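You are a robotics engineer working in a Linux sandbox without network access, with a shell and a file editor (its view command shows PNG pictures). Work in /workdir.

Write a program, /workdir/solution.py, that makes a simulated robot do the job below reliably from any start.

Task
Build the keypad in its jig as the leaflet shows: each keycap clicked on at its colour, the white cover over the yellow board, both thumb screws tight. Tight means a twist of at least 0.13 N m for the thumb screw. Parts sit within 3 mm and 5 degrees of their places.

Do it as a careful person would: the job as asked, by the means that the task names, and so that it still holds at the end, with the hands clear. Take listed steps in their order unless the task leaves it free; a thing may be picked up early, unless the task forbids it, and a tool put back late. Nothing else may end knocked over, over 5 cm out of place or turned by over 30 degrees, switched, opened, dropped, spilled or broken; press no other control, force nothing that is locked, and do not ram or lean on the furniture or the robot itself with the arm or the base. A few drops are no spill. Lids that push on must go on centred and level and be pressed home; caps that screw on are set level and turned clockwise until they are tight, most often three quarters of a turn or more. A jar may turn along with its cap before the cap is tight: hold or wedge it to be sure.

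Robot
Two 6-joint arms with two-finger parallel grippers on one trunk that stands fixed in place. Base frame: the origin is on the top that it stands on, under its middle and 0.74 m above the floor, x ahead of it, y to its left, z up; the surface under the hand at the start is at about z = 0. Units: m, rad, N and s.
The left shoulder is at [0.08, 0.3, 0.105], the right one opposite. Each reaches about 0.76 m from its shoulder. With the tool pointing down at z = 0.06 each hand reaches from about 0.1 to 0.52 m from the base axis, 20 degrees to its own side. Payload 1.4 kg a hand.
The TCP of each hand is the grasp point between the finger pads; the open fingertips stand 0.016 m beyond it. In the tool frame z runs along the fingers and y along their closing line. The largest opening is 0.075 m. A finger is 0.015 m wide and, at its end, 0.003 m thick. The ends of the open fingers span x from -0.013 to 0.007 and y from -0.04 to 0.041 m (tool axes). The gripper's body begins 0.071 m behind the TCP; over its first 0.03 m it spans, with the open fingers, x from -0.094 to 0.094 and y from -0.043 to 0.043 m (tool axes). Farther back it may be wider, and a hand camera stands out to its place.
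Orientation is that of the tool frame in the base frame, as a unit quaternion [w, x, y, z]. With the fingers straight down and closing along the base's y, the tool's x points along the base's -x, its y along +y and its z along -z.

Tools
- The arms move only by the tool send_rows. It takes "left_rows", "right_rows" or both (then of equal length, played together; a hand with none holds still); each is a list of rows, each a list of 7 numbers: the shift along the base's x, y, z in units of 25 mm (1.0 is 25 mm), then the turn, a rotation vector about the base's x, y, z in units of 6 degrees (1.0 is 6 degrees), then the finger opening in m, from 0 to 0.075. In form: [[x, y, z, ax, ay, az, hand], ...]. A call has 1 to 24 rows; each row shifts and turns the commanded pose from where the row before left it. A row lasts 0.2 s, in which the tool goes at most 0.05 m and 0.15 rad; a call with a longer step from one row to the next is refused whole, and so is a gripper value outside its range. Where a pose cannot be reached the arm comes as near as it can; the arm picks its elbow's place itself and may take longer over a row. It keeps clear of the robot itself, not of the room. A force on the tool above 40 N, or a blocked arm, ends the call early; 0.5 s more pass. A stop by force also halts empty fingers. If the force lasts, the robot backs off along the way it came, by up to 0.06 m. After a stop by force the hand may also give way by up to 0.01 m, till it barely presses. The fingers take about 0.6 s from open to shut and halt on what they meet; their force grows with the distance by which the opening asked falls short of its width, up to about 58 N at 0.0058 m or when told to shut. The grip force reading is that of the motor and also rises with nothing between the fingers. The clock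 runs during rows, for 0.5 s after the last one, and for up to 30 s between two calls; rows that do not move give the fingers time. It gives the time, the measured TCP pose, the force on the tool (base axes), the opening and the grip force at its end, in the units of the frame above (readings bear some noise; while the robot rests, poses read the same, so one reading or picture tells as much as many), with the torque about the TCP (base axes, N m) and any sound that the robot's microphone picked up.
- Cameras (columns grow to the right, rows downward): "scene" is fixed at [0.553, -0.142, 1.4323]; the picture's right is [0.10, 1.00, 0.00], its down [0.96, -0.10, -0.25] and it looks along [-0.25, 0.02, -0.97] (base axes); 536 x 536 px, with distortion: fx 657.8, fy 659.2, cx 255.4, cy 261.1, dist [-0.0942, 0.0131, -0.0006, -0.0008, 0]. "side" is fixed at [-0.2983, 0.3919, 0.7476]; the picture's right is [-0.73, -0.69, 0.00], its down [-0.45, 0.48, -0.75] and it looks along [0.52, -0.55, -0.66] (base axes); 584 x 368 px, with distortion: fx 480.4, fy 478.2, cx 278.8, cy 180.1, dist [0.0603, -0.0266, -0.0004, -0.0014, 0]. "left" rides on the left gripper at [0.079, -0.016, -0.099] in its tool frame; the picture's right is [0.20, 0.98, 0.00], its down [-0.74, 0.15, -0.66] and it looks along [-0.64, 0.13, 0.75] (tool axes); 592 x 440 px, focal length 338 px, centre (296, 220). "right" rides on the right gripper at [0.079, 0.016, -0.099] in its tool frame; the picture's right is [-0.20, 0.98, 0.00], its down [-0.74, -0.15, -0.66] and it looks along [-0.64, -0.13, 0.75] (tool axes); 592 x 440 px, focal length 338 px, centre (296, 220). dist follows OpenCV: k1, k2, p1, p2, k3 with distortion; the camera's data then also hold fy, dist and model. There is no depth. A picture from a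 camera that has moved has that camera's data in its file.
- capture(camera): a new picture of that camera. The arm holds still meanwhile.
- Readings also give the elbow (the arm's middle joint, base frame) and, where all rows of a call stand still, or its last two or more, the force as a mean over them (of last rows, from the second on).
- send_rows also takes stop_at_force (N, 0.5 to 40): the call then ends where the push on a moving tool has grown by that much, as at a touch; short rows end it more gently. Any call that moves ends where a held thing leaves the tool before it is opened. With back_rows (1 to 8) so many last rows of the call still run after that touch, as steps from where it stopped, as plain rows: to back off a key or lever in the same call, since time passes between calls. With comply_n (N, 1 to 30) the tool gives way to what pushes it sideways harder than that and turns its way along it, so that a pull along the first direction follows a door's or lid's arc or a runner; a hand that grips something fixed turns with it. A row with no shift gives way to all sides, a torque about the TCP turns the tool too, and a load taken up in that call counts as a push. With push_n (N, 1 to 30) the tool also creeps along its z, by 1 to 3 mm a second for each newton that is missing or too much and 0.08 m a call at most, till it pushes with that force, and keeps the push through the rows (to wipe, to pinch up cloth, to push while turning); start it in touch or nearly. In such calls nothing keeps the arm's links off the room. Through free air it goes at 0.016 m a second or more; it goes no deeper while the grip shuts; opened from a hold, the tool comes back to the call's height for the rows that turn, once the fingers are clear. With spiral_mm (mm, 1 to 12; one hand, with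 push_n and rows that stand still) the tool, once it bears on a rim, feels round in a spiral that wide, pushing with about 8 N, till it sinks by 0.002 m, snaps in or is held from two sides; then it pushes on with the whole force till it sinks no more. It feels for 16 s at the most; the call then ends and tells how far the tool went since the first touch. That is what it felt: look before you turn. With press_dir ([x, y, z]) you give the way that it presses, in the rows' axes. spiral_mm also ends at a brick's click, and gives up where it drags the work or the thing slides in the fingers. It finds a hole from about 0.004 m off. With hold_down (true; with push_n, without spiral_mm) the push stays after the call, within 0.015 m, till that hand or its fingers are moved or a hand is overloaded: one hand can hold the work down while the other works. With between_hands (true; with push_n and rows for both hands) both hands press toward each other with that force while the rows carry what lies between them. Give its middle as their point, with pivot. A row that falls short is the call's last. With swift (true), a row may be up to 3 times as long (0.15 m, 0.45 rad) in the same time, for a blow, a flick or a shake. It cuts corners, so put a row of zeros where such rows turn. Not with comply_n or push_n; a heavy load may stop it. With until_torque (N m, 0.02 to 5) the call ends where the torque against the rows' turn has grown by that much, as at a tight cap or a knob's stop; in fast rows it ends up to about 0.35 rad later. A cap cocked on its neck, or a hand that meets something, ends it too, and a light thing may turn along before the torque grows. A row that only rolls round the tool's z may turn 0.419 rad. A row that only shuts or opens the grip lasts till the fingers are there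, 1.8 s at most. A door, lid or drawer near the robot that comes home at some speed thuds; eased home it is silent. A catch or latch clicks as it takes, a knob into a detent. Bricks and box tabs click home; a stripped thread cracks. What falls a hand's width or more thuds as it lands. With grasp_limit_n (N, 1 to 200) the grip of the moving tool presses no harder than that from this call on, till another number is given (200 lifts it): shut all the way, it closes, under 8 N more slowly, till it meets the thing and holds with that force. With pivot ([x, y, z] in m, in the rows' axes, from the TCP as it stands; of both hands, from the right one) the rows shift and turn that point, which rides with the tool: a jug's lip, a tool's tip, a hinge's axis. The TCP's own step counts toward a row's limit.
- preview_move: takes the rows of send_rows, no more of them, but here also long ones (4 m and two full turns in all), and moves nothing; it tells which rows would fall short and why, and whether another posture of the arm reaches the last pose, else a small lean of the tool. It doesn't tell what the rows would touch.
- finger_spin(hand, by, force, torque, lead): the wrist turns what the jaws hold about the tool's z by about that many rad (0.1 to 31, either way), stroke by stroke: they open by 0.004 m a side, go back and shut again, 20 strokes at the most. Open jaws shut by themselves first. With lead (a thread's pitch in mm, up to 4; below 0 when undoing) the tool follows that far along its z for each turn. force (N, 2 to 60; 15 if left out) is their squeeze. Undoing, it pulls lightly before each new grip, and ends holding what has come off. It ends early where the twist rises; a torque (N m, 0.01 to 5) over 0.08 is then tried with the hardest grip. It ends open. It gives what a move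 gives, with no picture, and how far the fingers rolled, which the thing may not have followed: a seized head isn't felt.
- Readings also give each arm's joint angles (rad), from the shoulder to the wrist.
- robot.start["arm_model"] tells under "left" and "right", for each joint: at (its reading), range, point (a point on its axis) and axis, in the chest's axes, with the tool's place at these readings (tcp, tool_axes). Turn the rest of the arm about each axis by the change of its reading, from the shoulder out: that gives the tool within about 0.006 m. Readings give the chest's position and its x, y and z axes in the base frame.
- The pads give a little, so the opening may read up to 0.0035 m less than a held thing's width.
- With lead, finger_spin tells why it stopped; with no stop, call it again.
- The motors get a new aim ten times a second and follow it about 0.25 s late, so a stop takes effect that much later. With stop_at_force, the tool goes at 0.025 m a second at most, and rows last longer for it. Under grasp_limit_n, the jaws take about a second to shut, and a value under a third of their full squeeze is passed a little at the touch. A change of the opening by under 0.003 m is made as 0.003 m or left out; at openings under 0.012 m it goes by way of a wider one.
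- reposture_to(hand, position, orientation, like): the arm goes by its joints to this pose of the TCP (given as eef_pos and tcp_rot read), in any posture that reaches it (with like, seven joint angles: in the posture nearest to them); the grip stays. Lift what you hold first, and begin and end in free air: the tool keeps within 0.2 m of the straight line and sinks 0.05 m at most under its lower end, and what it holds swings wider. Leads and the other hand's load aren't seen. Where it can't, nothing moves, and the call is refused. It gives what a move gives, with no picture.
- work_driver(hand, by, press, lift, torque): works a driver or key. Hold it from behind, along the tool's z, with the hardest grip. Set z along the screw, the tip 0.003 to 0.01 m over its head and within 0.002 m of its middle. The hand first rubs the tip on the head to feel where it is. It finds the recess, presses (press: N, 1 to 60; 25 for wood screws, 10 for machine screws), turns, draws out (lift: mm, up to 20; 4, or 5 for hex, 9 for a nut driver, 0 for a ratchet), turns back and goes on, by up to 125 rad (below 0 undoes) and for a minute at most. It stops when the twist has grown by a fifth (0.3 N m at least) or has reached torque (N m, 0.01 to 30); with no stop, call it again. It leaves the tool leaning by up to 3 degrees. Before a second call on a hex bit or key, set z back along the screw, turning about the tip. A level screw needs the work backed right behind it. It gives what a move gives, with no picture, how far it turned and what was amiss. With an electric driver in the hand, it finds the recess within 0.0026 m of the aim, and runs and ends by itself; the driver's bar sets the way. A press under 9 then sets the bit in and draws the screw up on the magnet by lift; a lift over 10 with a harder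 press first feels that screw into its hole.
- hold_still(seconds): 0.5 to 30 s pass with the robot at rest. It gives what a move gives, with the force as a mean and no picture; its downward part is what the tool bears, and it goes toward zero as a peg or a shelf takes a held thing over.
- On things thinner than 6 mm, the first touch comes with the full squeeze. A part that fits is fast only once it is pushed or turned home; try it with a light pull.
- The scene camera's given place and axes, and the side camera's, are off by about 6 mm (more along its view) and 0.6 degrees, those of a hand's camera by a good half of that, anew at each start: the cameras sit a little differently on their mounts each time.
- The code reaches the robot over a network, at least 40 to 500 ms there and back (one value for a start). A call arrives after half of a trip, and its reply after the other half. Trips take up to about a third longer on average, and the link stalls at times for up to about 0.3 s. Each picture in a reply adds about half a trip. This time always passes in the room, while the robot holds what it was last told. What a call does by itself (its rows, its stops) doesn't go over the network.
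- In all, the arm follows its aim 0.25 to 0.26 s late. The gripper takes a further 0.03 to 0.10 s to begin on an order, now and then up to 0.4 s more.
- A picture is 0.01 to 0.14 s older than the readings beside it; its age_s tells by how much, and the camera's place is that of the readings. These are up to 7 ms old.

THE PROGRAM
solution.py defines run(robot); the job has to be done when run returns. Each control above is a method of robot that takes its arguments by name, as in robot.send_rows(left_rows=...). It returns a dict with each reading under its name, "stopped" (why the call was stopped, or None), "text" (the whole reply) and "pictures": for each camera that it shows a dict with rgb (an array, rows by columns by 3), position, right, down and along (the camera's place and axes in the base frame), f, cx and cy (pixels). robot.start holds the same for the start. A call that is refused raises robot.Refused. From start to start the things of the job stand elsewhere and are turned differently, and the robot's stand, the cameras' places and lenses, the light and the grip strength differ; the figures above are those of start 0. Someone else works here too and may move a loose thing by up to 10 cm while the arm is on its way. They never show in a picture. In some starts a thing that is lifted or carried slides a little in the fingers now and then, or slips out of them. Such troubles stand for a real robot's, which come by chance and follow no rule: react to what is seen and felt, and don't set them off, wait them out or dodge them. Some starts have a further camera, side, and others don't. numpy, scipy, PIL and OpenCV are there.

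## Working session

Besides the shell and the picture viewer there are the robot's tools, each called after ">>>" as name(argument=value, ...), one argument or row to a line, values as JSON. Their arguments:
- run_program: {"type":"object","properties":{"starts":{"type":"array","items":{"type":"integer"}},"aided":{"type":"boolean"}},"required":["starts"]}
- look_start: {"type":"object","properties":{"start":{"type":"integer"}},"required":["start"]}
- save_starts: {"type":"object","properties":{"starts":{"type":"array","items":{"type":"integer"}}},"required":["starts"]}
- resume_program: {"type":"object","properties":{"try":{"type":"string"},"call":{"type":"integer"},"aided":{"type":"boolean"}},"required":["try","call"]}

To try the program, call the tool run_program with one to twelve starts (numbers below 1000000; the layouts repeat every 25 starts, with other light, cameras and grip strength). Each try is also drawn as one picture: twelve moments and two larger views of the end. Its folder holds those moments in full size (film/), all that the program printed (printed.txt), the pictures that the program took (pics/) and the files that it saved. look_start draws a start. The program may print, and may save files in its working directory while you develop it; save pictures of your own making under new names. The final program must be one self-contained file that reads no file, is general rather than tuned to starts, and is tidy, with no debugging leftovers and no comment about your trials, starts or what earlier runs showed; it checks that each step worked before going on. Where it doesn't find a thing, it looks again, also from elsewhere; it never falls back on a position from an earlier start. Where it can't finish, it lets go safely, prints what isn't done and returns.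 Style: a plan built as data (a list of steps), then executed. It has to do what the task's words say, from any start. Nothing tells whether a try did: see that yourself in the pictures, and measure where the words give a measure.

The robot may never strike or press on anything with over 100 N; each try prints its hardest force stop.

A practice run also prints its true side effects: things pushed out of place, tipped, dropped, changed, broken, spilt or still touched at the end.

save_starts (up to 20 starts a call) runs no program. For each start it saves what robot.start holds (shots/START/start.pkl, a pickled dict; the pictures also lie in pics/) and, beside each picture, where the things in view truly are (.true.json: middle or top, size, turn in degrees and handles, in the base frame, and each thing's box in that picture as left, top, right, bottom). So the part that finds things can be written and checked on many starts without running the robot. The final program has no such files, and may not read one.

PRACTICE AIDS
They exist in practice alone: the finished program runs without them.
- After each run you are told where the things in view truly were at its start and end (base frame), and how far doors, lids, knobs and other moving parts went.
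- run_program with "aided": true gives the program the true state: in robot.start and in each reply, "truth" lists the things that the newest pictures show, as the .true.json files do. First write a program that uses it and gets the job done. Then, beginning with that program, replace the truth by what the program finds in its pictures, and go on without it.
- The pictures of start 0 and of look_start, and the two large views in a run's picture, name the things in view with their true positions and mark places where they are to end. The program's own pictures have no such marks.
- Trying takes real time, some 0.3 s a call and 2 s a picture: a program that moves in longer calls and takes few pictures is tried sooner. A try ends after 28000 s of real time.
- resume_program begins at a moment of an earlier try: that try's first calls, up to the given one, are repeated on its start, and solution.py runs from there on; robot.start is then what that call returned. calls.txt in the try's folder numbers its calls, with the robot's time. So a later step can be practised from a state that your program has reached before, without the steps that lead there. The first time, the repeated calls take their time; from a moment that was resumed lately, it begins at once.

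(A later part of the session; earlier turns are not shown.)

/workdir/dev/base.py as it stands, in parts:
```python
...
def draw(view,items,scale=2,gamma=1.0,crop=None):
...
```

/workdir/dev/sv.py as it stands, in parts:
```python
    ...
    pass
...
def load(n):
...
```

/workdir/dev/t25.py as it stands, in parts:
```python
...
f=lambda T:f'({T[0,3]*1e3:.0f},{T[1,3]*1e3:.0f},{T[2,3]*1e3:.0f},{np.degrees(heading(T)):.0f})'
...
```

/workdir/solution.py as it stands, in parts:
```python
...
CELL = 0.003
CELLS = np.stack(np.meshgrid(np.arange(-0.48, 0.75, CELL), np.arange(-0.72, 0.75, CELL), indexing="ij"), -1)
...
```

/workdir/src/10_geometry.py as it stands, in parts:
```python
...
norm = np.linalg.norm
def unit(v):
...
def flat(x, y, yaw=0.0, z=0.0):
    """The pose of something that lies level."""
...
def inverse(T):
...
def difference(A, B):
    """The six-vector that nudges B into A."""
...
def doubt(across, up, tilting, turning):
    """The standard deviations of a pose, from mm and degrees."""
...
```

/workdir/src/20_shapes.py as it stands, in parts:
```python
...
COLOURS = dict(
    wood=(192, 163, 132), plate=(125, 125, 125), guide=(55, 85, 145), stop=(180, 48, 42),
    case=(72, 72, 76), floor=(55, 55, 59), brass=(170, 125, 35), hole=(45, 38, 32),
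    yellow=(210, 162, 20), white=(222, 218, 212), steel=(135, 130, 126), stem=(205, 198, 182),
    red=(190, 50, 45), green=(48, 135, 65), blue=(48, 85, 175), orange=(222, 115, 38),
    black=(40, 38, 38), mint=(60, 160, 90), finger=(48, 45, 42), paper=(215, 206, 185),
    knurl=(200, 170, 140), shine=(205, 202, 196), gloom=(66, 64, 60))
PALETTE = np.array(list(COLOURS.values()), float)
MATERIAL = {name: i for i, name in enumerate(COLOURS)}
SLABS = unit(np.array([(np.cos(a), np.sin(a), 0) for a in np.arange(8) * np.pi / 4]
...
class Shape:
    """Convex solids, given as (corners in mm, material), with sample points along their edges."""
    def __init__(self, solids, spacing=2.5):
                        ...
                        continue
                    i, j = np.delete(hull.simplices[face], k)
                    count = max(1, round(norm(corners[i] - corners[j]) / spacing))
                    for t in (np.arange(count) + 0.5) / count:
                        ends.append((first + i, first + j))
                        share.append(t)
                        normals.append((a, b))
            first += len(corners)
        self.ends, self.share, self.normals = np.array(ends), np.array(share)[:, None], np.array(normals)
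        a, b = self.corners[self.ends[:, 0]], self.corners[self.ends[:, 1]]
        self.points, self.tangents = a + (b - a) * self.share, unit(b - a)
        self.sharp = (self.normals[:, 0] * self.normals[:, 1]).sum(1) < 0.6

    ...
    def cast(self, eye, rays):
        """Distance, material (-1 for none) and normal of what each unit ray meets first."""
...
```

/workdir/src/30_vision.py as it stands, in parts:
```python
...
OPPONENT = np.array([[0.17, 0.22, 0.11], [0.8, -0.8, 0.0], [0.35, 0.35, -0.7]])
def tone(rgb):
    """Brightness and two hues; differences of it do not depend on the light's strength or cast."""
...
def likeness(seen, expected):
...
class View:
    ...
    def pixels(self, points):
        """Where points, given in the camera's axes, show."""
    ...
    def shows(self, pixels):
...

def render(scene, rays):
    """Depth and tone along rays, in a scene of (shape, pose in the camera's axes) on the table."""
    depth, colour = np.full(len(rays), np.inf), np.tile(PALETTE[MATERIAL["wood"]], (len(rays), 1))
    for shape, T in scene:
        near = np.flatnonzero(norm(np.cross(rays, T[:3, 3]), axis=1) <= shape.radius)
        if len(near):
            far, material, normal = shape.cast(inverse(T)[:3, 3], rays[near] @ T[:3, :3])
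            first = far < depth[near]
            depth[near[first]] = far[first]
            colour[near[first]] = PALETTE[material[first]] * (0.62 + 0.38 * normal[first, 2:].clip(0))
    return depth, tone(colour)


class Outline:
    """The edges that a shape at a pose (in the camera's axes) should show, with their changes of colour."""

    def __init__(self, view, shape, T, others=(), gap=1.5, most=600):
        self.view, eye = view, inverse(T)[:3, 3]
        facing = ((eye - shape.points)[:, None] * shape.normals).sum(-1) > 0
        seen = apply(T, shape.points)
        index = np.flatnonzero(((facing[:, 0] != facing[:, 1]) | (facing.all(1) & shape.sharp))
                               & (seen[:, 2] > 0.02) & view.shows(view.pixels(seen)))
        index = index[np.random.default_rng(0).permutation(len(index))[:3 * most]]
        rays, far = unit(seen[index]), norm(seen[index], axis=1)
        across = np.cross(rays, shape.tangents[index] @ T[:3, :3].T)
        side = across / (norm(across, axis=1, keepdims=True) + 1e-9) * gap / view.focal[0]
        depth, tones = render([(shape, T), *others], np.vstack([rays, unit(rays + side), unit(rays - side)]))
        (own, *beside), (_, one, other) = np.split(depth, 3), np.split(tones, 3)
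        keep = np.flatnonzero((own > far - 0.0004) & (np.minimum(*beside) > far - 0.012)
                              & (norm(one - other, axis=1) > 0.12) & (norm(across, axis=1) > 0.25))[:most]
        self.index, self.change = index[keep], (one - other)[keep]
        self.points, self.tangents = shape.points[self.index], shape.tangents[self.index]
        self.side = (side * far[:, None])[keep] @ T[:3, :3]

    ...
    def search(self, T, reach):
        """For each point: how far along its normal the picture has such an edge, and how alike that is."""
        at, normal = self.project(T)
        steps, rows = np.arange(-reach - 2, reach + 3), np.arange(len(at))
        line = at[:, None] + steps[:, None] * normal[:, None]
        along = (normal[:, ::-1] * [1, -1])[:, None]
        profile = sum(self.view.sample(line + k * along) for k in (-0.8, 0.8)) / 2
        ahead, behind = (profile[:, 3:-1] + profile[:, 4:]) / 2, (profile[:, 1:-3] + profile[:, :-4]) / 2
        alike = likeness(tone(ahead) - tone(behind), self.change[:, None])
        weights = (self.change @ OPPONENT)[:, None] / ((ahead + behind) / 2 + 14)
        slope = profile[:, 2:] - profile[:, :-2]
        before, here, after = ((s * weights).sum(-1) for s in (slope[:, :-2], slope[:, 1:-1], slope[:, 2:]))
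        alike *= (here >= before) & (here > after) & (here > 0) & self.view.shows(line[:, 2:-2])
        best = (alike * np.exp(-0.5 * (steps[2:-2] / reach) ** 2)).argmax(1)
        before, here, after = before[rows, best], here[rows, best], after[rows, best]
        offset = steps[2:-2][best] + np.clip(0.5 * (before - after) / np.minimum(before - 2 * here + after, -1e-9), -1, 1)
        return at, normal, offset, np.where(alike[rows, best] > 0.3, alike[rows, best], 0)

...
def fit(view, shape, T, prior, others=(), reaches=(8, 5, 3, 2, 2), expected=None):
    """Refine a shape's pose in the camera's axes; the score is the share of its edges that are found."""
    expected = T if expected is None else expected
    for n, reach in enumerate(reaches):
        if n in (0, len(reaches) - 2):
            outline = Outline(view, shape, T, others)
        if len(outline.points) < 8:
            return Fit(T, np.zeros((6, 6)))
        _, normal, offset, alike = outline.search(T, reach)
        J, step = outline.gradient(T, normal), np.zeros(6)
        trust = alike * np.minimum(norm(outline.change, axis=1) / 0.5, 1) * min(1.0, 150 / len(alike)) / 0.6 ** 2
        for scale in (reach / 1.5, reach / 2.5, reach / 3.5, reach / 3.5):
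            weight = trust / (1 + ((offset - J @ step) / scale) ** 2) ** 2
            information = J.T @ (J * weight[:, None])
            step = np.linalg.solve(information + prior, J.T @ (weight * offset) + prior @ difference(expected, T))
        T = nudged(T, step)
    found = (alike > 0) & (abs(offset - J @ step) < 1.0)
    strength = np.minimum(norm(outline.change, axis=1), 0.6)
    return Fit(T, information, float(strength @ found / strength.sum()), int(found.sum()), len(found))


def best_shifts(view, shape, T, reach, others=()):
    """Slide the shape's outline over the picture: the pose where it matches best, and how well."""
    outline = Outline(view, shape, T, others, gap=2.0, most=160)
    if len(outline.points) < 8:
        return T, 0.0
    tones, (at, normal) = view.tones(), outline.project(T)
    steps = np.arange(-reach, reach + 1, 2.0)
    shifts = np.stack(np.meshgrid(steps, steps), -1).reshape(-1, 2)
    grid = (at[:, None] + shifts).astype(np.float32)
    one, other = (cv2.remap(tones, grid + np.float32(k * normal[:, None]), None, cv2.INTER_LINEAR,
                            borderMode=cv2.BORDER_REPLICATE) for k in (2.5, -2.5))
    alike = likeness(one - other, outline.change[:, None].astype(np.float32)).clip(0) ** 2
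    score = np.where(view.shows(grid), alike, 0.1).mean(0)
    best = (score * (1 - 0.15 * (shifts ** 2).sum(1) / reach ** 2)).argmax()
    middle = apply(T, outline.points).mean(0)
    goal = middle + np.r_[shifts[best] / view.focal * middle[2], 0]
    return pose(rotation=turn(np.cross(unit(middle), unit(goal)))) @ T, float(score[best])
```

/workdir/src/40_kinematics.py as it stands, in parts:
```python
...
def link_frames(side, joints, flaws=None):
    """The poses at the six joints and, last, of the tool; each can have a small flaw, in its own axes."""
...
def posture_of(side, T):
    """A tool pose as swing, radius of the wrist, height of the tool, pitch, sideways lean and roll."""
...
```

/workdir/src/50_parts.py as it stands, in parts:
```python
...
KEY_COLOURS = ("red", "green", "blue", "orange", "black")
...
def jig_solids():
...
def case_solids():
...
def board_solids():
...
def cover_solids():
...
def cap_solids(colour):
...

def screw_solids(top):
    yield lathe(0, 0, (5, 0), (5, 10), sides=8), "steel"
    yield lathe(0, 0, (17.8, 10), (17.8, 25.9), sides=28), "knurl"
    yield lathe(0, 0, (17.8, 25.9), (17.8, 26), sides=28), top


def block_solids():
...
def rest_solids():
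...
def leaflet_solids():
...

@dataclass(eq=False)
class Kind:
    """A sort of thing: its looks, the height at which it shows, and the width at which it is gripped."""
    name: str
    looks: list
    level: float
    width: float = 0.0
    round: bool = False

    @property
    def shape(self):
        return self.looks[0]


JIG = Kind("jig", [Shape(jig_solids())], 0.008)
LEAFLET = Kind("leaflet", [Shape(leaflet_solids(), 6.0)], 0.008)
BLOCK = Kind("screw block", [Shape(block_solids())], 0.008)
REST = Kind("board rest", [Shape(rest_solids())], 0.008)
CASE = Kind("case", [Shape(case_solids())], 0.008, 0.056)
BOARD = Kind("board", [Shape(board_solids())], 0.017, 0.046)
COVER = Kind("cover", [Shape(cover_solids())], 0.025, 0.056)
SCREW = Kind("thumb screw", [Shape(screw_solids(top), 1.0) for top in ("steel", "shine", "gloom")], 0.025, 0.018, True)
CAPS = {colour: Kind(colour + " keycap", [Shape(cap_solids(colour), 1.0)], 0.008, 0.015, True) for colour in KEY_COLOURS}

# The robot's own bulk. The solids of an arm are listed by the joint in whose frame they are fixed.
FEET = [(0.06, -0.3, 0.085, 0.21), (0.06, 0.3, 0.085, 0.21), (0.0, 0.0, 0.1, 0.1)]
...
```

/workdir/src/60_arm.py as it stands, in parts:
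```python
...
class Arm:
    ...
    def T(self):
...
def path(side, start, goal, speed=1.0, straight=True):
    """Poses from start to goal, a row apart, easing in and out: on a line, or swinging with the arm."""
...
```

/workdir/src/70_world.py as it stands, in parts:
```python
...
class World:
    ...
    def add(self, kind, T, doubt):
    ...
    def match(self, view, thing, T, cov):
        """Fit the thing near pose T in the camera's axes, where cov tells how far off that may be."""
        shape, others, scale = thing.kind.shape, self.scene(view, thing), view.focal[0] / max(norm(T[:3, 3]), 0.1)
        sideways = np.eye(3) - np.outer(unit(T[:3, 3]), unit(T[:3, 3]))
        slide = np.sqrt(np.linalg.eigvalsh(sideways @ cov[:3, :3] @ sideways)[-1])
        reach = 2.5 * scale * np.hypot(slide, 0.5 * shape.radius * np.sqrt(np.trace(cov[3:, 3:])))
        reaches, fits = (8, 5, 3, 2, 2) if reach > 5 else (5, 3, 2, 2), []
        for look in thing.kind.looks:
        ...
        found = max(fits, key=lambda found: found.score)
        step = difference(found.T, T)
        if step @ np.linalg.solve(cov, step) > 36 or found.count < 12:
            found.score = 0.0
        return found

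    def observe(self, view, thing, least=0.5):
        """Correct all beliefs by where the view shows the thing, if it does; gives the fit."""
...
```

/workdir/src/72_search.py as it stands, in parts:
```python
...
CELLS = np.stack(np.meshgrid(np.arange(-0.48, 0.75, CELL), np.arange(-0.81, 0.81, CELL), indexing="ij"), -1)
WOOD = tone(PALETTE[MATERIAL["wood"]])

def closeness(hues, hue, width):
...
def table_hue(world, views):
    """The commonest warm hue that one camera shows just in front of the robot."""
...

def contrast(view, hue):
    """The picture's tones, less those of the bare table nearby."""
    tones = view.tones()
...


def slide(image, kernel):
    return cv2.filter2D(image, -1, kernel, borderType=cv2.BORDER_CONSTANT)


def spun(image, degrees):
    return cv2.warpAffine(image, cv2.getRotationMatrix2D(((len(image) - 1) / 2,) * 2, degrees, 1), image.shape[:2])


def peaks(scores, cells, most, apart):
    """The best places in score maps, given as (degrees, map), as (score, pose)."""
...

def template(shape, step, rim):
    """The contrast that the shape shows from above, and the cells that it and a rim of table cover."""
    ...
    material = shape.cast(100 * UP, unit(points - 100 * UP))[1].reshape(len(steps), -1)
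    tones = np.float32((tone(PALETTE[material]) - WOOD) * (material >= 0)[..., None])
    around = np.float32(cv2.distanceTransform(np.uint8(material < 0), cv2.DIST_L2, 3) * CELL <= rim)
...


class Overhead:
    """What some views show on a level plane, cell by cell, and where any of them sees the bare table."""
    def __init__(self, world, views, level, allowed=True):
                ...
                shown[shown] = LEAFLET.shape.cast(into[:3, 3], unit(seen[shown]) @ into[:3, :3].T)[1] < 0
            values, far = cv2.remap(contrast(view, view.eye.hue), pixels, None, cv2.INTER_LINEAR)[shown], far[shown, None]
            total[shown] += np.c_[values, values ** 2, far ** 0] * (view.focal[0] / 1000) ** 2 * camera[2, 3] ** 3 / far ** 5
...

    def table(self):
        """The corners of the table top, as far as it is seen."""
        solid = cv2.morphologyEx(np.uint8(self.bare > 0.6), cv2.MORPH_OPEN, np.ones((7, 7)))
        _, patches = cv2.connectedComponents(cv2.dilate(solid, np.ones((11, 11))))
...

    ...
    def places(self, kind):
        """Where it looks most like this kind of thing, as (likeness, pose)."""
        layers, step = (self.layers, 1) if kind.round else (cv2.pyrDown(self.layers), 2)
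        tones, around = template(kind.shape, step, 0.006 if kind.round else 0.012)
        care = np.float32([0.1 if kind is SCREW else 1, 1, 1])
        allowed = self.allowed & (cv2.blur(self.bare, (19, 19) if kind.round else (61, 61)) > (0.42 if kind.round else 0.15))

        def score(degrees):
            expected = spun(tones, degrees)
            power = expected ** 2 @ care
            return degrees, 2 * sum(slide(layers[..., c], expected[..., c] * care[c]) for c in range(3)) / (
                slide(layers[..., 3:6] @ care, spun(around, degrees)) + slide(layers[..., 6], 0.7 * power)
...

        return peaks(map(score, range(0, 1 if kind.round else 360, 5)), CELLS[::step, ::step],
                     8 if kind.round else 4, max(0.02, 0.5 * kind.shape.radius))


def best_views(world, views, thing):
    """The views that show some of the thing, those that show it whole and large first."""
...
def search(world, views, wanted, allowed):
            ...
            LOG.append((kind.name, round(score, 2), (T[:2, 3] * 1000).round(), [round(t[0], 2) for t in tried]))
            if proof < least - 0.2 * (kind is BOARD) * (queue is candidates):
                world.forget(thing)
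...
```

View /tmp/v.png

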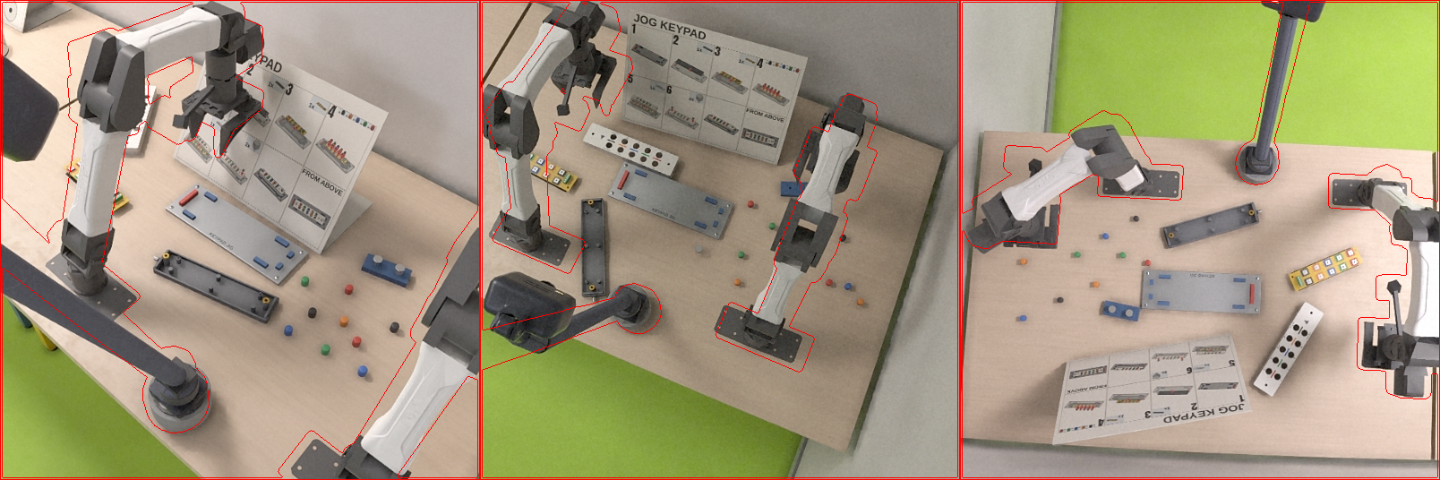

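```bash
cd /workdir; export OMP_NUM_THREADS=1 OPENBLAS_NUM_THREADS=1; (python3 -W ignore dev/t25.py v 29 41 > /tmp/a.txt 2>&1 & python3 -W ignore dev/t25.py v 49 36 > /tmp/b.txt 2>&1; wait); cat /tmp/a.txt /tmp/b.txt | tr ';' '\n' | grep board | tr '\n' ';' | cut -c1-1500
cat > /tmp/bd.py <<'E'
import sys; sys.path.insert(0,'/workdir/dev')
from sv import *
row=[]
for n in (29,49,36):
    r,arms,cam,w,allv,truth=load(n); q=[t for t in truth if t['name'].endswith('keypad board')][0]
    t=w.add(BOARD,flat(*q['centre'][:2],np.radians(q['yaw']),0.013),doubt(7,0.2,0.05,3))
    v=best_views(w,allv,t)[0]; f=w.observe(v,t,np.inf); c=v.pixels(f.T[:3,3]); print(n,f.score)
    x,y=np.clip(c[0]-130,0,330),np.clip(c[1]-110,0,210)
    row.append(cv2.resize(draw(v,[(BOARD.shape,f.T)],2,0.8,(x,y,x+260,y+220)),(520,440)))
cv2.imwrite('/tmp/v.png',np.hstack(row))
E
python3 /tmp/bd.py
```

```text
29 1st ['board'] MISS ['board'] leaflet ERR 7mm -1d leaf 0.81 gland [ 2. 12.] edge -0.435 0.735;41 1st ['board'] MISS ['board'] leaf 0.57 gland [ 2. 18.] edge -0.369 0.747; board 0.49 [ -96. -132.] [0.52, 0.35]; board 0.37 [-42. -30.] [0.15, 0.12]; board 0.32 [-84. -84.] [0.28, 0.24]; board 0.29 [-108. -180.] [0.42, 0.21]; board 0.5 [ -96. -132.] [0.53, 0.35]; board 0.37 [-42. -30.] [0.13, 0.1]; board 0.33 [-84. -84.] [0.29, 0.24]; board 0.29 [-108. -180.] [0.41, 0.2];49 1st ['board'] MISS ['board'] leaf 0.85 gland [ 1. 15.] edge -0.441 0.747; board 0.33 [108. 366.] [0.15, 0.22]; board 0.28 [132. 444.] [0.09, 0.14]; board 0.25 [120. 318.] [0.04, 0.12]; board 0.25 [156. 378.] [0.08, 0.04]; board 0.32 [144. 456.] [0.53, 0.15]; board 0.27 [108. 360.] [0.08, 0.11]; board 0.26 [108. 420.] [0.04, 0.03]; board 0.42 [186. 408.] [0.57, 0.28];
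29 0.47096750647366853
49 0.5213958264055905
36 0.6233464596324507
```

View /tmp/v.png

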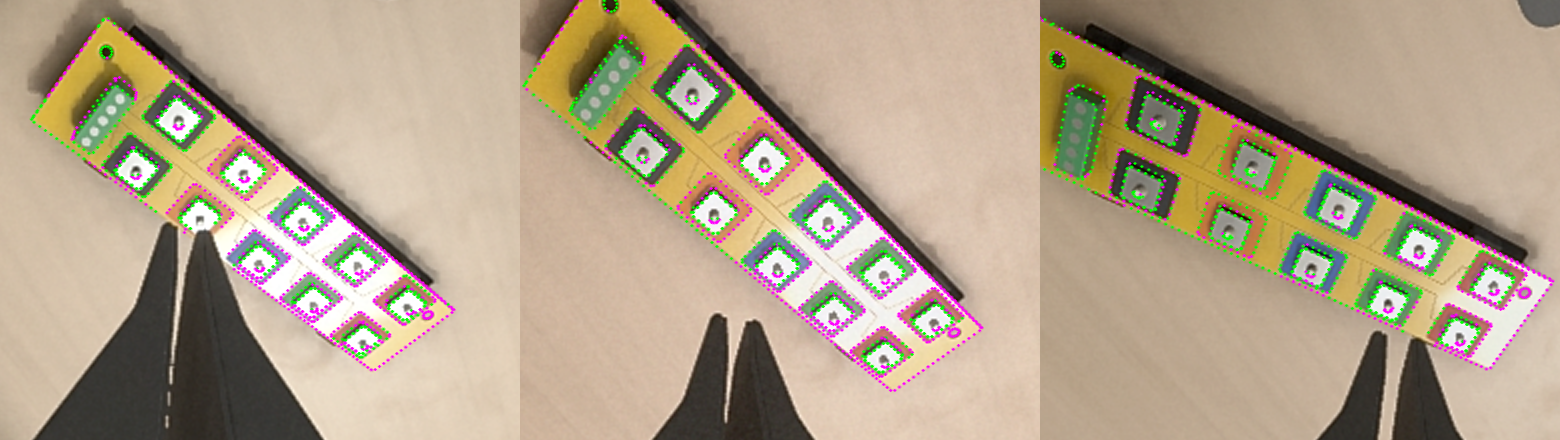

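```bash
cd /workdir; cat > dev/ed.py <<'E'
def sub(f,a,b,n=1):
    f=f if '/' in f else __import__('glob').glob(f'/workdir/src/{f}*')[0]
    s=open(f).read(); assert s.count(a)>=1,(f,a); assert n==0 or s.count(a)==n,(f,a,s.count(a)); open(f,'w').write(s.replace(a,b))
def between(f,a,b,new):
    f=f if '/' in f else __import__('glob').glob(f'/workdir/src/{f}*')[0]
    s=open(f).read(); i=s.index(a); j=s.index(b,i) if b else len(s); open(f,'w').write(s[:i]+new+s[j:])
E
python3 - <<'E'
import sys; sys.path.insert(0,'/workdir/dev')
from ed import *
sub('20','''    knurl=(200, 170, 140), shine=(205, 202, 196), gloom=(66, 64, 60))
PALETTE = np.array(list(COLOURS.values()), float)
''','''    knurl=(200, 170, 140), metal=(135, 130, 126))
GLARE = dict(yellow=(235, 228, 215), steel=(240, 238, 235), metal=(205, 202, 196))
PALETTES = np.array([list({**COLOURS, **shiny}.values()) for shiny in ({}, GLARE, dict(metal=(66, 64, 60)))], float)
''')
sub('20','''        self.ends, self.share, self.normals = np.array(ends)''','''        self.palettes = PALETTES[[0] + [n for n in (1, 2) if (PALETTES[n] != PALETTES[0])[self.materials].any()]]
        self.ends, self.share, self.normals = np.array(ends)''')
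between('30','def render','class Outline','''def render(scene, rays, palettes=PALETTES[:1]):
    """Depth and, for each palette, tone along rays, in a scene of (shape, pose in the camera's axes) on the table."""
    depth, paint, light = np.full(len(rays), np.inf), np.full(len(rays), MATERIAL["wood"]), np.ones(len(rays))
    for shape, T in scene:
        near = np.flatnonzero(norm(np.cross(rays, T[:3, 3]), axis=1) <= shape.radius)
        if len(near):
            far, material, normal = shape.cast(inverse(T)[:3, 3], rays[near] @ T[:3, :3])
            first = far < depth[near]
            near = near[first]
            depth[near], paint[near], light[near] = far[first], material[first], 0.62 + 0.38 * normal[first, 2].clip(0)
    return depth, tone(palettes[:, paint] * light[:, None])


''')
sub('30','unit(rays + side), unit(rays - side)]))','unit(rays + side), unit(rays - side)]),\n                              shape.palettes)')
sub('30','np.split(tones, 3)','np.split(tones, 3, axis=1)')
sub('30','(norm(one - other, axis=1) > 0.12)','(norm(one - other, axis=2)[0] > 0.12)')
sub('30','self.index, self.change = index[keep], (one - other)[keep]\n        self.points, self.tangents = shape.points[self.index], shape.tangents[self.index]',
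 'self.changes = (one - other)[:, keep, None]\n        self.strength = norm(self.changes[0, :, 0], axis=1)\n        self.points, self.tangents = shape.points[index[keep]], shape.tangents[index[keep]]')
between('30','        alike = likeness(tone(ahead)','        offset = steps','''        alike = likeness(tone(ahead) - tone(behind), self.changes)
        weights = (self.changes @ OPPONENT) / ((ahead + behind) / 2 + 14)
        slope = profile[:, 2:] - profile[:, :-2]
        before, here, after = ((s * weights).sum(-1) for s in (slope[:, :-2], slope[:, 1:-1], slope[:, 2:]))
        alike *= (here >= before) & (here > after) & (here > 0) & self.view.shows(line[:, 2:-2])
        best = (alike.max(0) * np.exp(-0.5 * (steps[2:-2] / reach) ** 2)).argmax(1)
        chosen = alike[:, rows, best].argmax(0), rows, best
        alike, before, here, after = alike[chosen], before[chosen], here[chosen], after[chosen]
''')
sub('30','np.where(alike[rows, best] > 0.3, alike[rows, best], 0)','np.where(alike > 0.3, alike, 0)')
sub('30','np.minimum(norm(outline.change, axis=1) / 0.5, 1)','np.minimum(outline.strength / 0.5, 1)')
sub('30','np.minimum(norm(outline.change, axis=1), 0.6)','np.minimum(outline.strength, 0.6)')
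sub('30','outline.change[:, None].astype(np.float32)).clip(0) ** 2','np.float32(outline.changes)).max(0).clip(0) ** 2')
sub('50','def screw_solids(top):','def screw_solids():'); sub('50','sides=28), top','sides=28), "metal"')
between('50','@dataclass(eq=False)',"# The robot's own bulk",'''@dataclass(eq=False)
class Kind:
    """A sort of thing: the height at which it shows, its width in the fingers and their tips' height on it."""
    name: str
    shape: Shape
    level: float = 0.008
    width: float = 0.0
    tips: float = 0.0
    round: bool = False


JIG = Kind("jig", Shape(jig_solids()))
LEAFLET = Kind("leaflet", Shape(leaflet_solids(), 6.0))
BLOCK = Kind("screw block", Shape(block_solids()))
REST = Kind("board rest", Shape(rest_solids()))
CASE = Kind("case", Shape(case_solids()), 0.008, 0.056, 0.004)
BOARD = Kind("board", Shape(board_solids()), 0.017, 0.046, -0.003)
COVER = Kind("cover", Shape(cover_solids()), 0.025, 0.056, 0.008)
SCREW = Kind("thumb screw", Shape(screw_solids(), 1.0), 0.025, 0.018, 0.015, True)
CAPS = {colour: Kind(colour + " keycap", Shape(cap_solids(colour), 1.0), 0.008, 0.015, 0.007, True) for colour in KEY_COLOURS}

''')
between('70','        reaches, fits = (8','        step = difference(found.T, T)\n        if step','''        rough = best_shifts(view, shape, T, int(min(reach, 50)), others)[0] if reach > 9 else T
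        found = fit(view, shape, rough, np.linalg.inv(cov), others, (8, 5, 3, 2, 2) if reach > 5 else (5, 3, 2, 2), T)
''')
sub('72','WOOD = tone(PALETTE[MATERIAL["wood"]])','WOOD = tone(np.array(COLOURS["wood"]))')
sub('72','def template(shape, step, rim):','def template(shape, palette, step, rim):'); sub('72','tone(PALETTE[material])','tone(palette[material])')
sub('72','''        tones, around = template(kind.shape, step, 0.006 if kind.round else 0.012)
''','''        looks = [template(kind.shape, palette, step, 0.006 if kind.round else 0.012) for palette in kind.shape.palettes]
''')
sub('72','''        def score(degrees):
            expected = spun(tones, degrees)
            power = expected ** 2 @ care
''','''        def score(degrees, tones, around):
            expected = spun(tones, degrees)
            power = expected ** 2 @ care
''')
sub('72','''        return peaks(map(score, range(0, 1 if kind.round else 360, 5)), CELLS[::step, ::step],
                     8 if kind.round else 4, max(0.02, 0.5 * kind.shape.radius))''','''        scores = (score(degrees, *look) for degrees in range(0, 1 if kind.round else 360, 5) for look in looks)
        return peaks(scores, CELLS[::step, ::step], 8 if kind.round else 6, max(0.02, 0.25 * kind.shape.radius))''')
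sub('72',' - 0.2 * (kind is BOARD) * (queue is candidates)','')
E
export OMP_NUM_THREADS=1 OPENBLAS_NUM_THREADS=1; (python3 -W ignore dev/t25.py v $(seq 25 37) > /tmp/a.txt 2>&1 & python3 -W ignore dev/t25.py v $(seq 38 49) > /tmp/b.txt 2>&1; wait); cat /tmp/a.txt /tmp/b.txt | python3 -c "
import sys,re
for l in sys.stdin:
    if l[0]!=' ': print(re.sub(r'leaflet ERR \S+ \S+ | leaf .*|1st |MISS ','',l.strip()),end=' ')
    else:
        b=[x for x in l.split(';') if 'board' in x]; t=[float(re.findall(r'\[([\d.]+)\]',x)[0]) for x in l.split(';') if 'thumb' in x]
        print(re.sub(r'\[[^]]*\.\] ','',b[0].strip()) if b else '',len(b),t)"
```

```text
25 [] [] leaf 0.79 gland [ 3. 14.] edge -0.729 0.747 board 0.71 [0.77, 0.46] 1 [0.57, 0.92, 0.43, 0.43, 0.15, 0.69]
26 ['black keycap'] ['black keycap'] board 0.71 [0.77, 0.44] 1 [0.86, 0.09, 0.71, 0.33, 0.17, 0.25, 0.71]
27 [] [] thumb screw ERR 277mm 0d board 0.7 [0.73, 0.48] 6 [0.72, 0.64, 0.26, 0.19, 0.33, 0.78, 0.72]
28 [] [] board 0.67 [0.81, 0.49] 1 [0.83, 0.93]
29 ['board'] ['board'] leaf 0.81 gland [ 2. 12.] edge -0.435 0.735 board 0.42 [0.1, 0.08] 2 [0.88, 0.18, 0.87]
30 [] [] board 0.43 [0.82, 0.47] 1 [0.81, 0.63, 0.1, 0.28, 0.36, 0.71]
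31 [] [] board 0.74 [0.79, 0.49] 1 [0.91, 0.81]
32 [] [] board 0.7 [0.77, 0.47] 1 [0.69, 0.62, 0.26, 0.33, 0.29, 0.68, 0.62]
33 [] [] cover ERR 4mm 0d board ERR 4mm 0d board 0.46 [0.73, 0.43] 2 [1.0, 0.89]
34 [] [] leaf 0.84 gland [ 4. 11.] edge -0.441 0.744 board 0.43 [0.81, 0.48] 1 [0.85, 0.85]
35 [] [] board 0.72 [0.76, 0.46] 1 [0.77, 1.0]
36 [] [] leaf 0.83 gland [ 2. 20.] edge -0.486 0.735 board 0.42 [0.81, 0.52] 1 [0.83, 0.65, 0.11, 0.12, 0.32, 0.38, 0.58]
37 [] [] leaf 0.84 gland [ 1. 15.] edge -0.438 0.732 board 0.54 [0.82, 0.45] 1 [0.88, 0.91]
38 [] [] board 0.44 [0.75, 0.44] 1 [0.69, 0.88, 0.29, 0.24, 0.41, 0.82]
39 [] [] board 0.64 [0.73, 0.44] 5 [0.83, 0.11, 0.86]
40 [] [] board 0.71 [0.73, 0.48] 7 [0.77, 0.86]
41 [] [] leaf 0.57 gland [ 2. 18.] edge -0.369 0.747 board 0.49 [0.64, 0.33] 2 [0.88, 0.76]
42 [] [] board 0.48 [0.83, 0.49] 1 [0.86, 0.7, 0.11, 0.28, 0.27, 0.64, 0.66]
43 [] [] board 0.72 [0.8, 0.45] 1 [0.89, 0.84]
44 ['board'] ['board'] blue keycap ERR 6mm 0d  0 [0.85, 0.93]
45 ['board'] ['board'] leaf 0.81 gland [ 1. 14.] edge -0.435 0.741 board 0.43 [0.07, 0.13] 4 [0.84, 0.84]
46 [] [] orange keycap ERR 5mm 0d board 0.55 [0.75, 0.51] 1 [0.98, 0.65, 0.43, 0.26, 0.44, 0.31, 0.24, 0.65]
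47 [] [] board 0.6 [0.79, 0.52] 1 [0.94, 0.79]
48 [] [] blue keycap ERR 4mm 0d orange keycap ERR 4mm 0d board 0.46 [0.82, 0.51] 1 [0.82, 0.42, 0.13, 0.95]
49 ['board'] ['board']  0 [0.96, 0.8]
```

```bash
cd /workdir; cat > /tmp/lf.py <<'E'
import sys; sys.path.insert(0,'/workdir/dev')
from sv import *
row=[]
for n in (29,44,45,49):
    r,arms,cam,w,allv,truth=load(n); P=lambda v:posture_of(v.eye.side,link_frames(v.eye.side,v.joints)[-1])
    views=allv[:3]+[v for v in allv[3:] if v.joints is None or (P(v)[1]<0.225 and P(v)[2]>0.135)]
    for e in (*arms.values(),cam): e.hue=table_hue(w,[v for v in views if v.eye is e])
    search(w,views,[JIG],True)
    o=Overhead(w,views,0.017)
    a=np.clip(128+o.layers[...,:3]*[150,-400,-300],0,255).astype(np.uint8); b=cv2.cvtColor((o.bare*255).astype(np.uint8),cv2.COLOR_GRAY2BGR)
    cv2.polylines(b,[((Overhead(w,views,0).table()[:,::-1]-CELLS[0,0,::-1])/CELL).round().astype(np.int32)],True,(0,0,255),1)
    row.append(cv2.resize(np.vstack([a[140:290,340:520],b[140:290,340:520]]),None,fx=2,fy=2)); print([(round(s,2),(T[:2,3]*1e3).round().tolist()) for s,T in o.places(BOARD)][:4],[t['centre'] for t in truth if t['name'].endswith('d board')])
cv2.imwrite('/tmp/v.png',np.hstack(row))
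E
python3 /tmp/lf.py
```

```text
[(0.64, [-96.0, 354.0]), (0.63, [-96.0, 294.0]), (0.63, [-96.0, 432.0]), (0.63, [-96.0, 618.0])] [[0.159, 0.456, 0.019]]
[(0.64, [-96.0, 210.0]), (0.63, [-120.0, -60.0]), (0.63, [-102.0, 186.0]), (0.62, [-90.0, 234.0])] [[0.219, 0.502, 0.019]]
[(0.65, [-90.0, 552.0]), (0.64, [-90.0, 516.0]), (0.64, [-90.0, 336.0]), (0.64, [-90.0, 402.0])] [[0.171, 0.484, 0.019]]
[(0.62, [-90.0, 270.0]), (0.62, [-84.0, 168.0]), (0.62, [-90.0, 240.0]), (0.61, [-90.0, 210.0])] [[0.149, 0.461, 0.019]]
```

View /tmp/v.png

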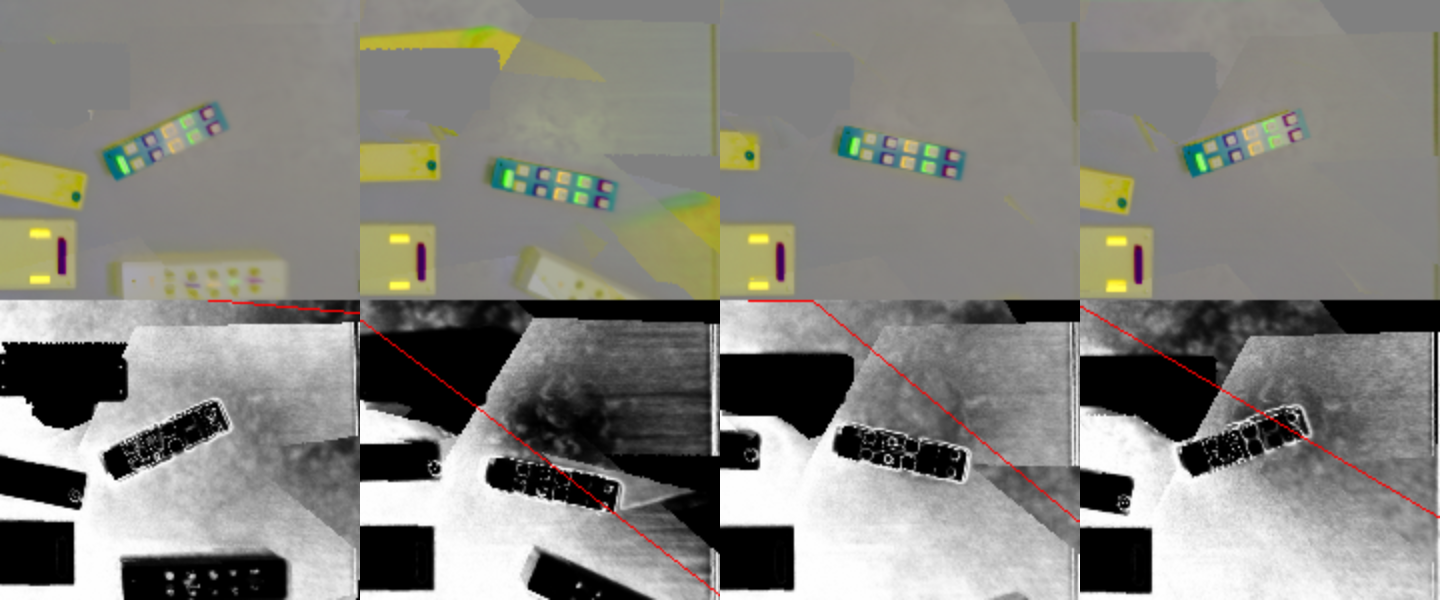

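```bash
cd /workdir; python3 - <<'E'
import sys; sys.path.insert(0,'/workdir/dev')
from ed import *
between('72','def contrast','def slide','''def contrast(view):
    """The picture's tones, less those of the bare table nearby."""
    tones = view.tones()
    few, near = tones[::4, ::4], np.r_[0, view.eye.hue]
    for _ in range(3):
        bare = (closeness(few[..., 1:], near[..., 1:], 0.03) * view.free[::4, ::4] + 1e-9)[..., None]
        usual = np.r_[(few[..., :1] * bare).sum() / bare.sum(), view.eye.hue]
        near = (cv2.GaussianBlur(few * bare, (0, 0), 9) + 0.02 * usual) / (cv2.GaussianBlur(bare, (0, 0), 9)[..., None] + 0.02)
    return np.float32(tones - cv2.resize(near, tones.shape[1::-1]))


''')
sub('72','contrast(view, view.eye.hue)','contrast(view)')
sub('72','0.1 if kind is SCREW else 1','0.1 if len(looks) > 1 else 1')
sub('72','self.bare > 0.6','self.bare > 0.5')
E
sed -i 's/o=Overhead(w,views,0.017)/o=Overhead(w,views,0.017,within(Overhead(w,views,0).table(),CELLS)>0.02)/' /tmp/lf.py; python3 /tmp/lf.py
cat > /tmp/sum25.sh <<'E'
cd /workdir; export OMP_NUM_THREADS=1 OPENBLAS_NUM_THREADS=1; (python3 -W ignore dev/t25.py v $(seq 25 37) > /tmp/a.txt 2>&1 & python3 -W ignore dev/t25.py v $(seq 38 49) > /tmp/b.txt 2>&1; wait); cat /tmp/a.txt /tmp/b.txt | python3 -c "
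import sys,re
for l in sys.stdin:
    if l[0]!=' ': print(re.sub(r'leaf .* edge|1st |MISS |\[\] |ERR ','',l.strip())[:-6],end=' ')
    else:
        b=[x for x in l.split(';') if 'board' in x]
        print(re.sub(r'\[[^]]*\.\] ','',b[0].strip()) if b else '',end=' | ')"
E
bash /tmp/sum25.sh; grep -A1 '^27' /tmp/a.txt | tr ';' '\n' | grep thumb
```

```text
[(0.61, [438.0, -42.0]), (0.59, [228.0, 222.0]), (0.59, [222.0, 192.0]), (0.58, [216.0, 168.0])] [[0.159, 0.456, 0.019]]
[(0.56, [348.0, 90.0]), (0.55, [414.0, -96.0]), (0.55, [306.0, 90.0]), (0.53, [372.0, -108.0])] [[0.219, 0.502, 0.019]]
[(0.56, [360.0, -84.0]), (0.55, [312.0, 84.0]), (0.55, [348.0, 84.0]), (0.54, [402.0, -90.0])] [[0.171, 0.484, 0.019]]
[(0.59, [246.0, 210.0]), (0.59, [240.0, 186.0]), (0.59, [234.0, 144.0]), (0.58, [438.0, -102.0])] [[0.149, 0.461, 0.019]]
25 leaflet 6mm -1d  -0.726 board 0.75 [0.77, 0.46] | 26 ['black keycap'] ['black keycap']  -0.582 board 0.75 [0.77, 0.44] | 27  -0.540 board 0.75 [0.73, 0.48] | 28  -0.432 board 0.7 [0.81, 0.49] | 29 ['board'] ['board'] leaflet 7mm -1d  -0.435  | 30 ['board'] ['board']  -0.492 board 0.54 [0.06, 0.08] | 31  -0.729 board 0.76 [0.79, 0.49] | 32  -0.744 board 0.72 [0.77, 0.47] | 33 ['board'] ['board'] leaflet 12mm 1d cover 5mm 0d  -0.435  | 34 ['board'] ['board'] leaflet 6mm 1d  -0.441  | 35  -0.729 board 0.76 [0.76, 0.46] | 36 ['board'] ['board'] leaflet 8mm -0d  -0.486 board 0.51 [0.08, 0.1] | 37 leaflet 7mm 0d  -0.438 board 0.6 [0.82, 0.45] | 38 ['board'] ['board']  -0.438 board 0.56 [0.08, 0.08] | 39  -0.441 board 0.69 [0.73, 0.44] | 40  -0.492 board 0.74 [0.69, 0.46] | 41 leaflet 4mm 0d  -0.438 board 0.56 [0.64, 0.33] | 42  -0.483 board 0.56 [0.83, 0.49] | 43  -0.729 board 0.74 [0.8, 0.45] | 44 ['board'] ['board'] leaflet 11mm 1d blue keycap 6mm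 0d  -0.438 board 0.53 [0.07, 0.07] | 45 ['board'] ['board']  -0.435 board 0.56 [0.07, 0.13] | 46 leaflet 7mm -1d orange keycap 5mm 0d  -0.435 board 0.61 [0.75, 0.51] | 47  -0.444 board 0.66 [0.79, 0.52] | 48 ['board'] ['board'] leaflet 14mm 1d blue keycap 4mm 0d orange keycap 4mm 0d  -0.435 board 0.55 [0.06, 0.07] | 49 ['board'] ['board']  -0.441  |  thumb  0.8 [ 390. -268.] [0.72]
 thumb  0.8 [ 395. -225.] [0.64]
 thumb  0.76 [ 117. -315.] [0.25]
 thumb  0.72 [711. 270.] [0.2]
 thumb  0.72 [ 390. -268.] [0.73]
 thumb  0.64 [ 395. -225.] [0.64]
```

```bash
cd /workdir; python3 - <<'E'
import sys; sys.path.insert(0,'/workdir/dev')
from ed import *
sub('72','''        care = np.float32([0.1 if len(looks)''','''        if kind is BOARD:  # Glare comes and goes on it; its fine pattern stays.
            pattern, looks = detail(layers[..., :3]), [(detail(tones), around) for tones, around in looks]
            layers = np.dstack([pattern, pattern ** 2, layers[..., 6]])
        care = np.float32([0.1 if len(looks)''')
sub('72','def spun(','''def detail(image):
    return image - cv2.GaussianBlur(image, (0, 0), 2.0, borderType=cv2.BORDER_CONSTANT)


def spun(''')
E
python3 /tmp/lf.py; bash /tmp/sum25.sh
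```

```text
[(0.44, [150.0, 456.0]), (0.42, [-12.0, 18.0]), (0.34, [702.0, -138.0]), (0.32, [420.0, -12.0])] [[0.159, 0.456, 0.019]]
[(0.59, [216.0, 504.0]), (0.41, [228.0, 552.0]), (0.36, [384.0, -126.0]), (0.3, [366.0, -150.0])] [[0.219, 0.502, 0.019]]
[(0.56, [168.0, 486.0]), (0.42, [180.0, 534.0]), (0.35, [330.0, -120.0]), (0.32, [366.0, -78.0])] [[0.171, 0.484, 0.019]]
[(0.41, [156.0, 462.0]), (0.36, [402.0, -168.0]), (0.32, [402.0, -102.0]), (0.31, [318.0, -90.0])] [[0.149, 0.461, 0.019]]
25 leaflet 6mm -1d  -0.726 board 0.84 [0.77, 0.46] | 26 ['black keycap'] ['black keycap']  -0.582 board 0.88 [0.78, 0.5] | 27  -0.540 board 0.86 [0.73, 0.5] | 28  -0.432 board 0.78 [0.81, 0.49] | 29 leaflet 7mm -1d  -0.435 board 0.44 [0.8, 0.44] | 30  -0.492 board 0.62 [0.82, 0.39] | 31  -0.729 board 0.87 [0.78, 0.46] | 32  -0.744 board 0.78 [0.77, 0.47] | 33 leaflet 12mm 1d  -0.435 board 0.66 [0.74, 0.43] | 34 leaflet 6mm 1d  -0.441 board 0.62 [0.81, 0.48] | 35  -0.729 board 0.87 [0.77, 0.46] | 36 leaflet 8mm -0d  -0.486 board 0.65 [0.81, 0.48] | 37 leaflet 7mm 0d  -0.438 board 0.72 [0.82, 0.45] | 38 board 4mm -0d  -0.438 board 0.65 [0.76, 0.48] | 39  -0.441 board 0.74 [0.73, 0.54] | 40  -0.492 board 0.82 [0.73, 0.48] | 41 leaflet 4mm 0d  -0.438 board 0.6 [0.64, 0.33] | 42  -0.483 board 0.65 [0.83, 0.5] | 43  -0.729 board 0.86 [0.81, 0.42] | 44 leaflet 11mm 1d blue keycap 6mm 0d  -0.438 board 0.59 [0.79, 0.46] | 45  -0.435 board 0.56 [0.84, 0.45] | 46 leaflet 7mm -1d orange keycap 5mm 0d  -0.435 board 0.69 [0.75, 0.54] | 47  -0.444 board 0.77 [0.79, 0.52] | 48 leaflet 13mm 1d blue keycap 4mm 0d orange keycap 4mm 0d  -0.435 board 0.62 [0.82, 0.51] | 49  -0.441 board 0.41 [0.82, 0.46] | 
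```

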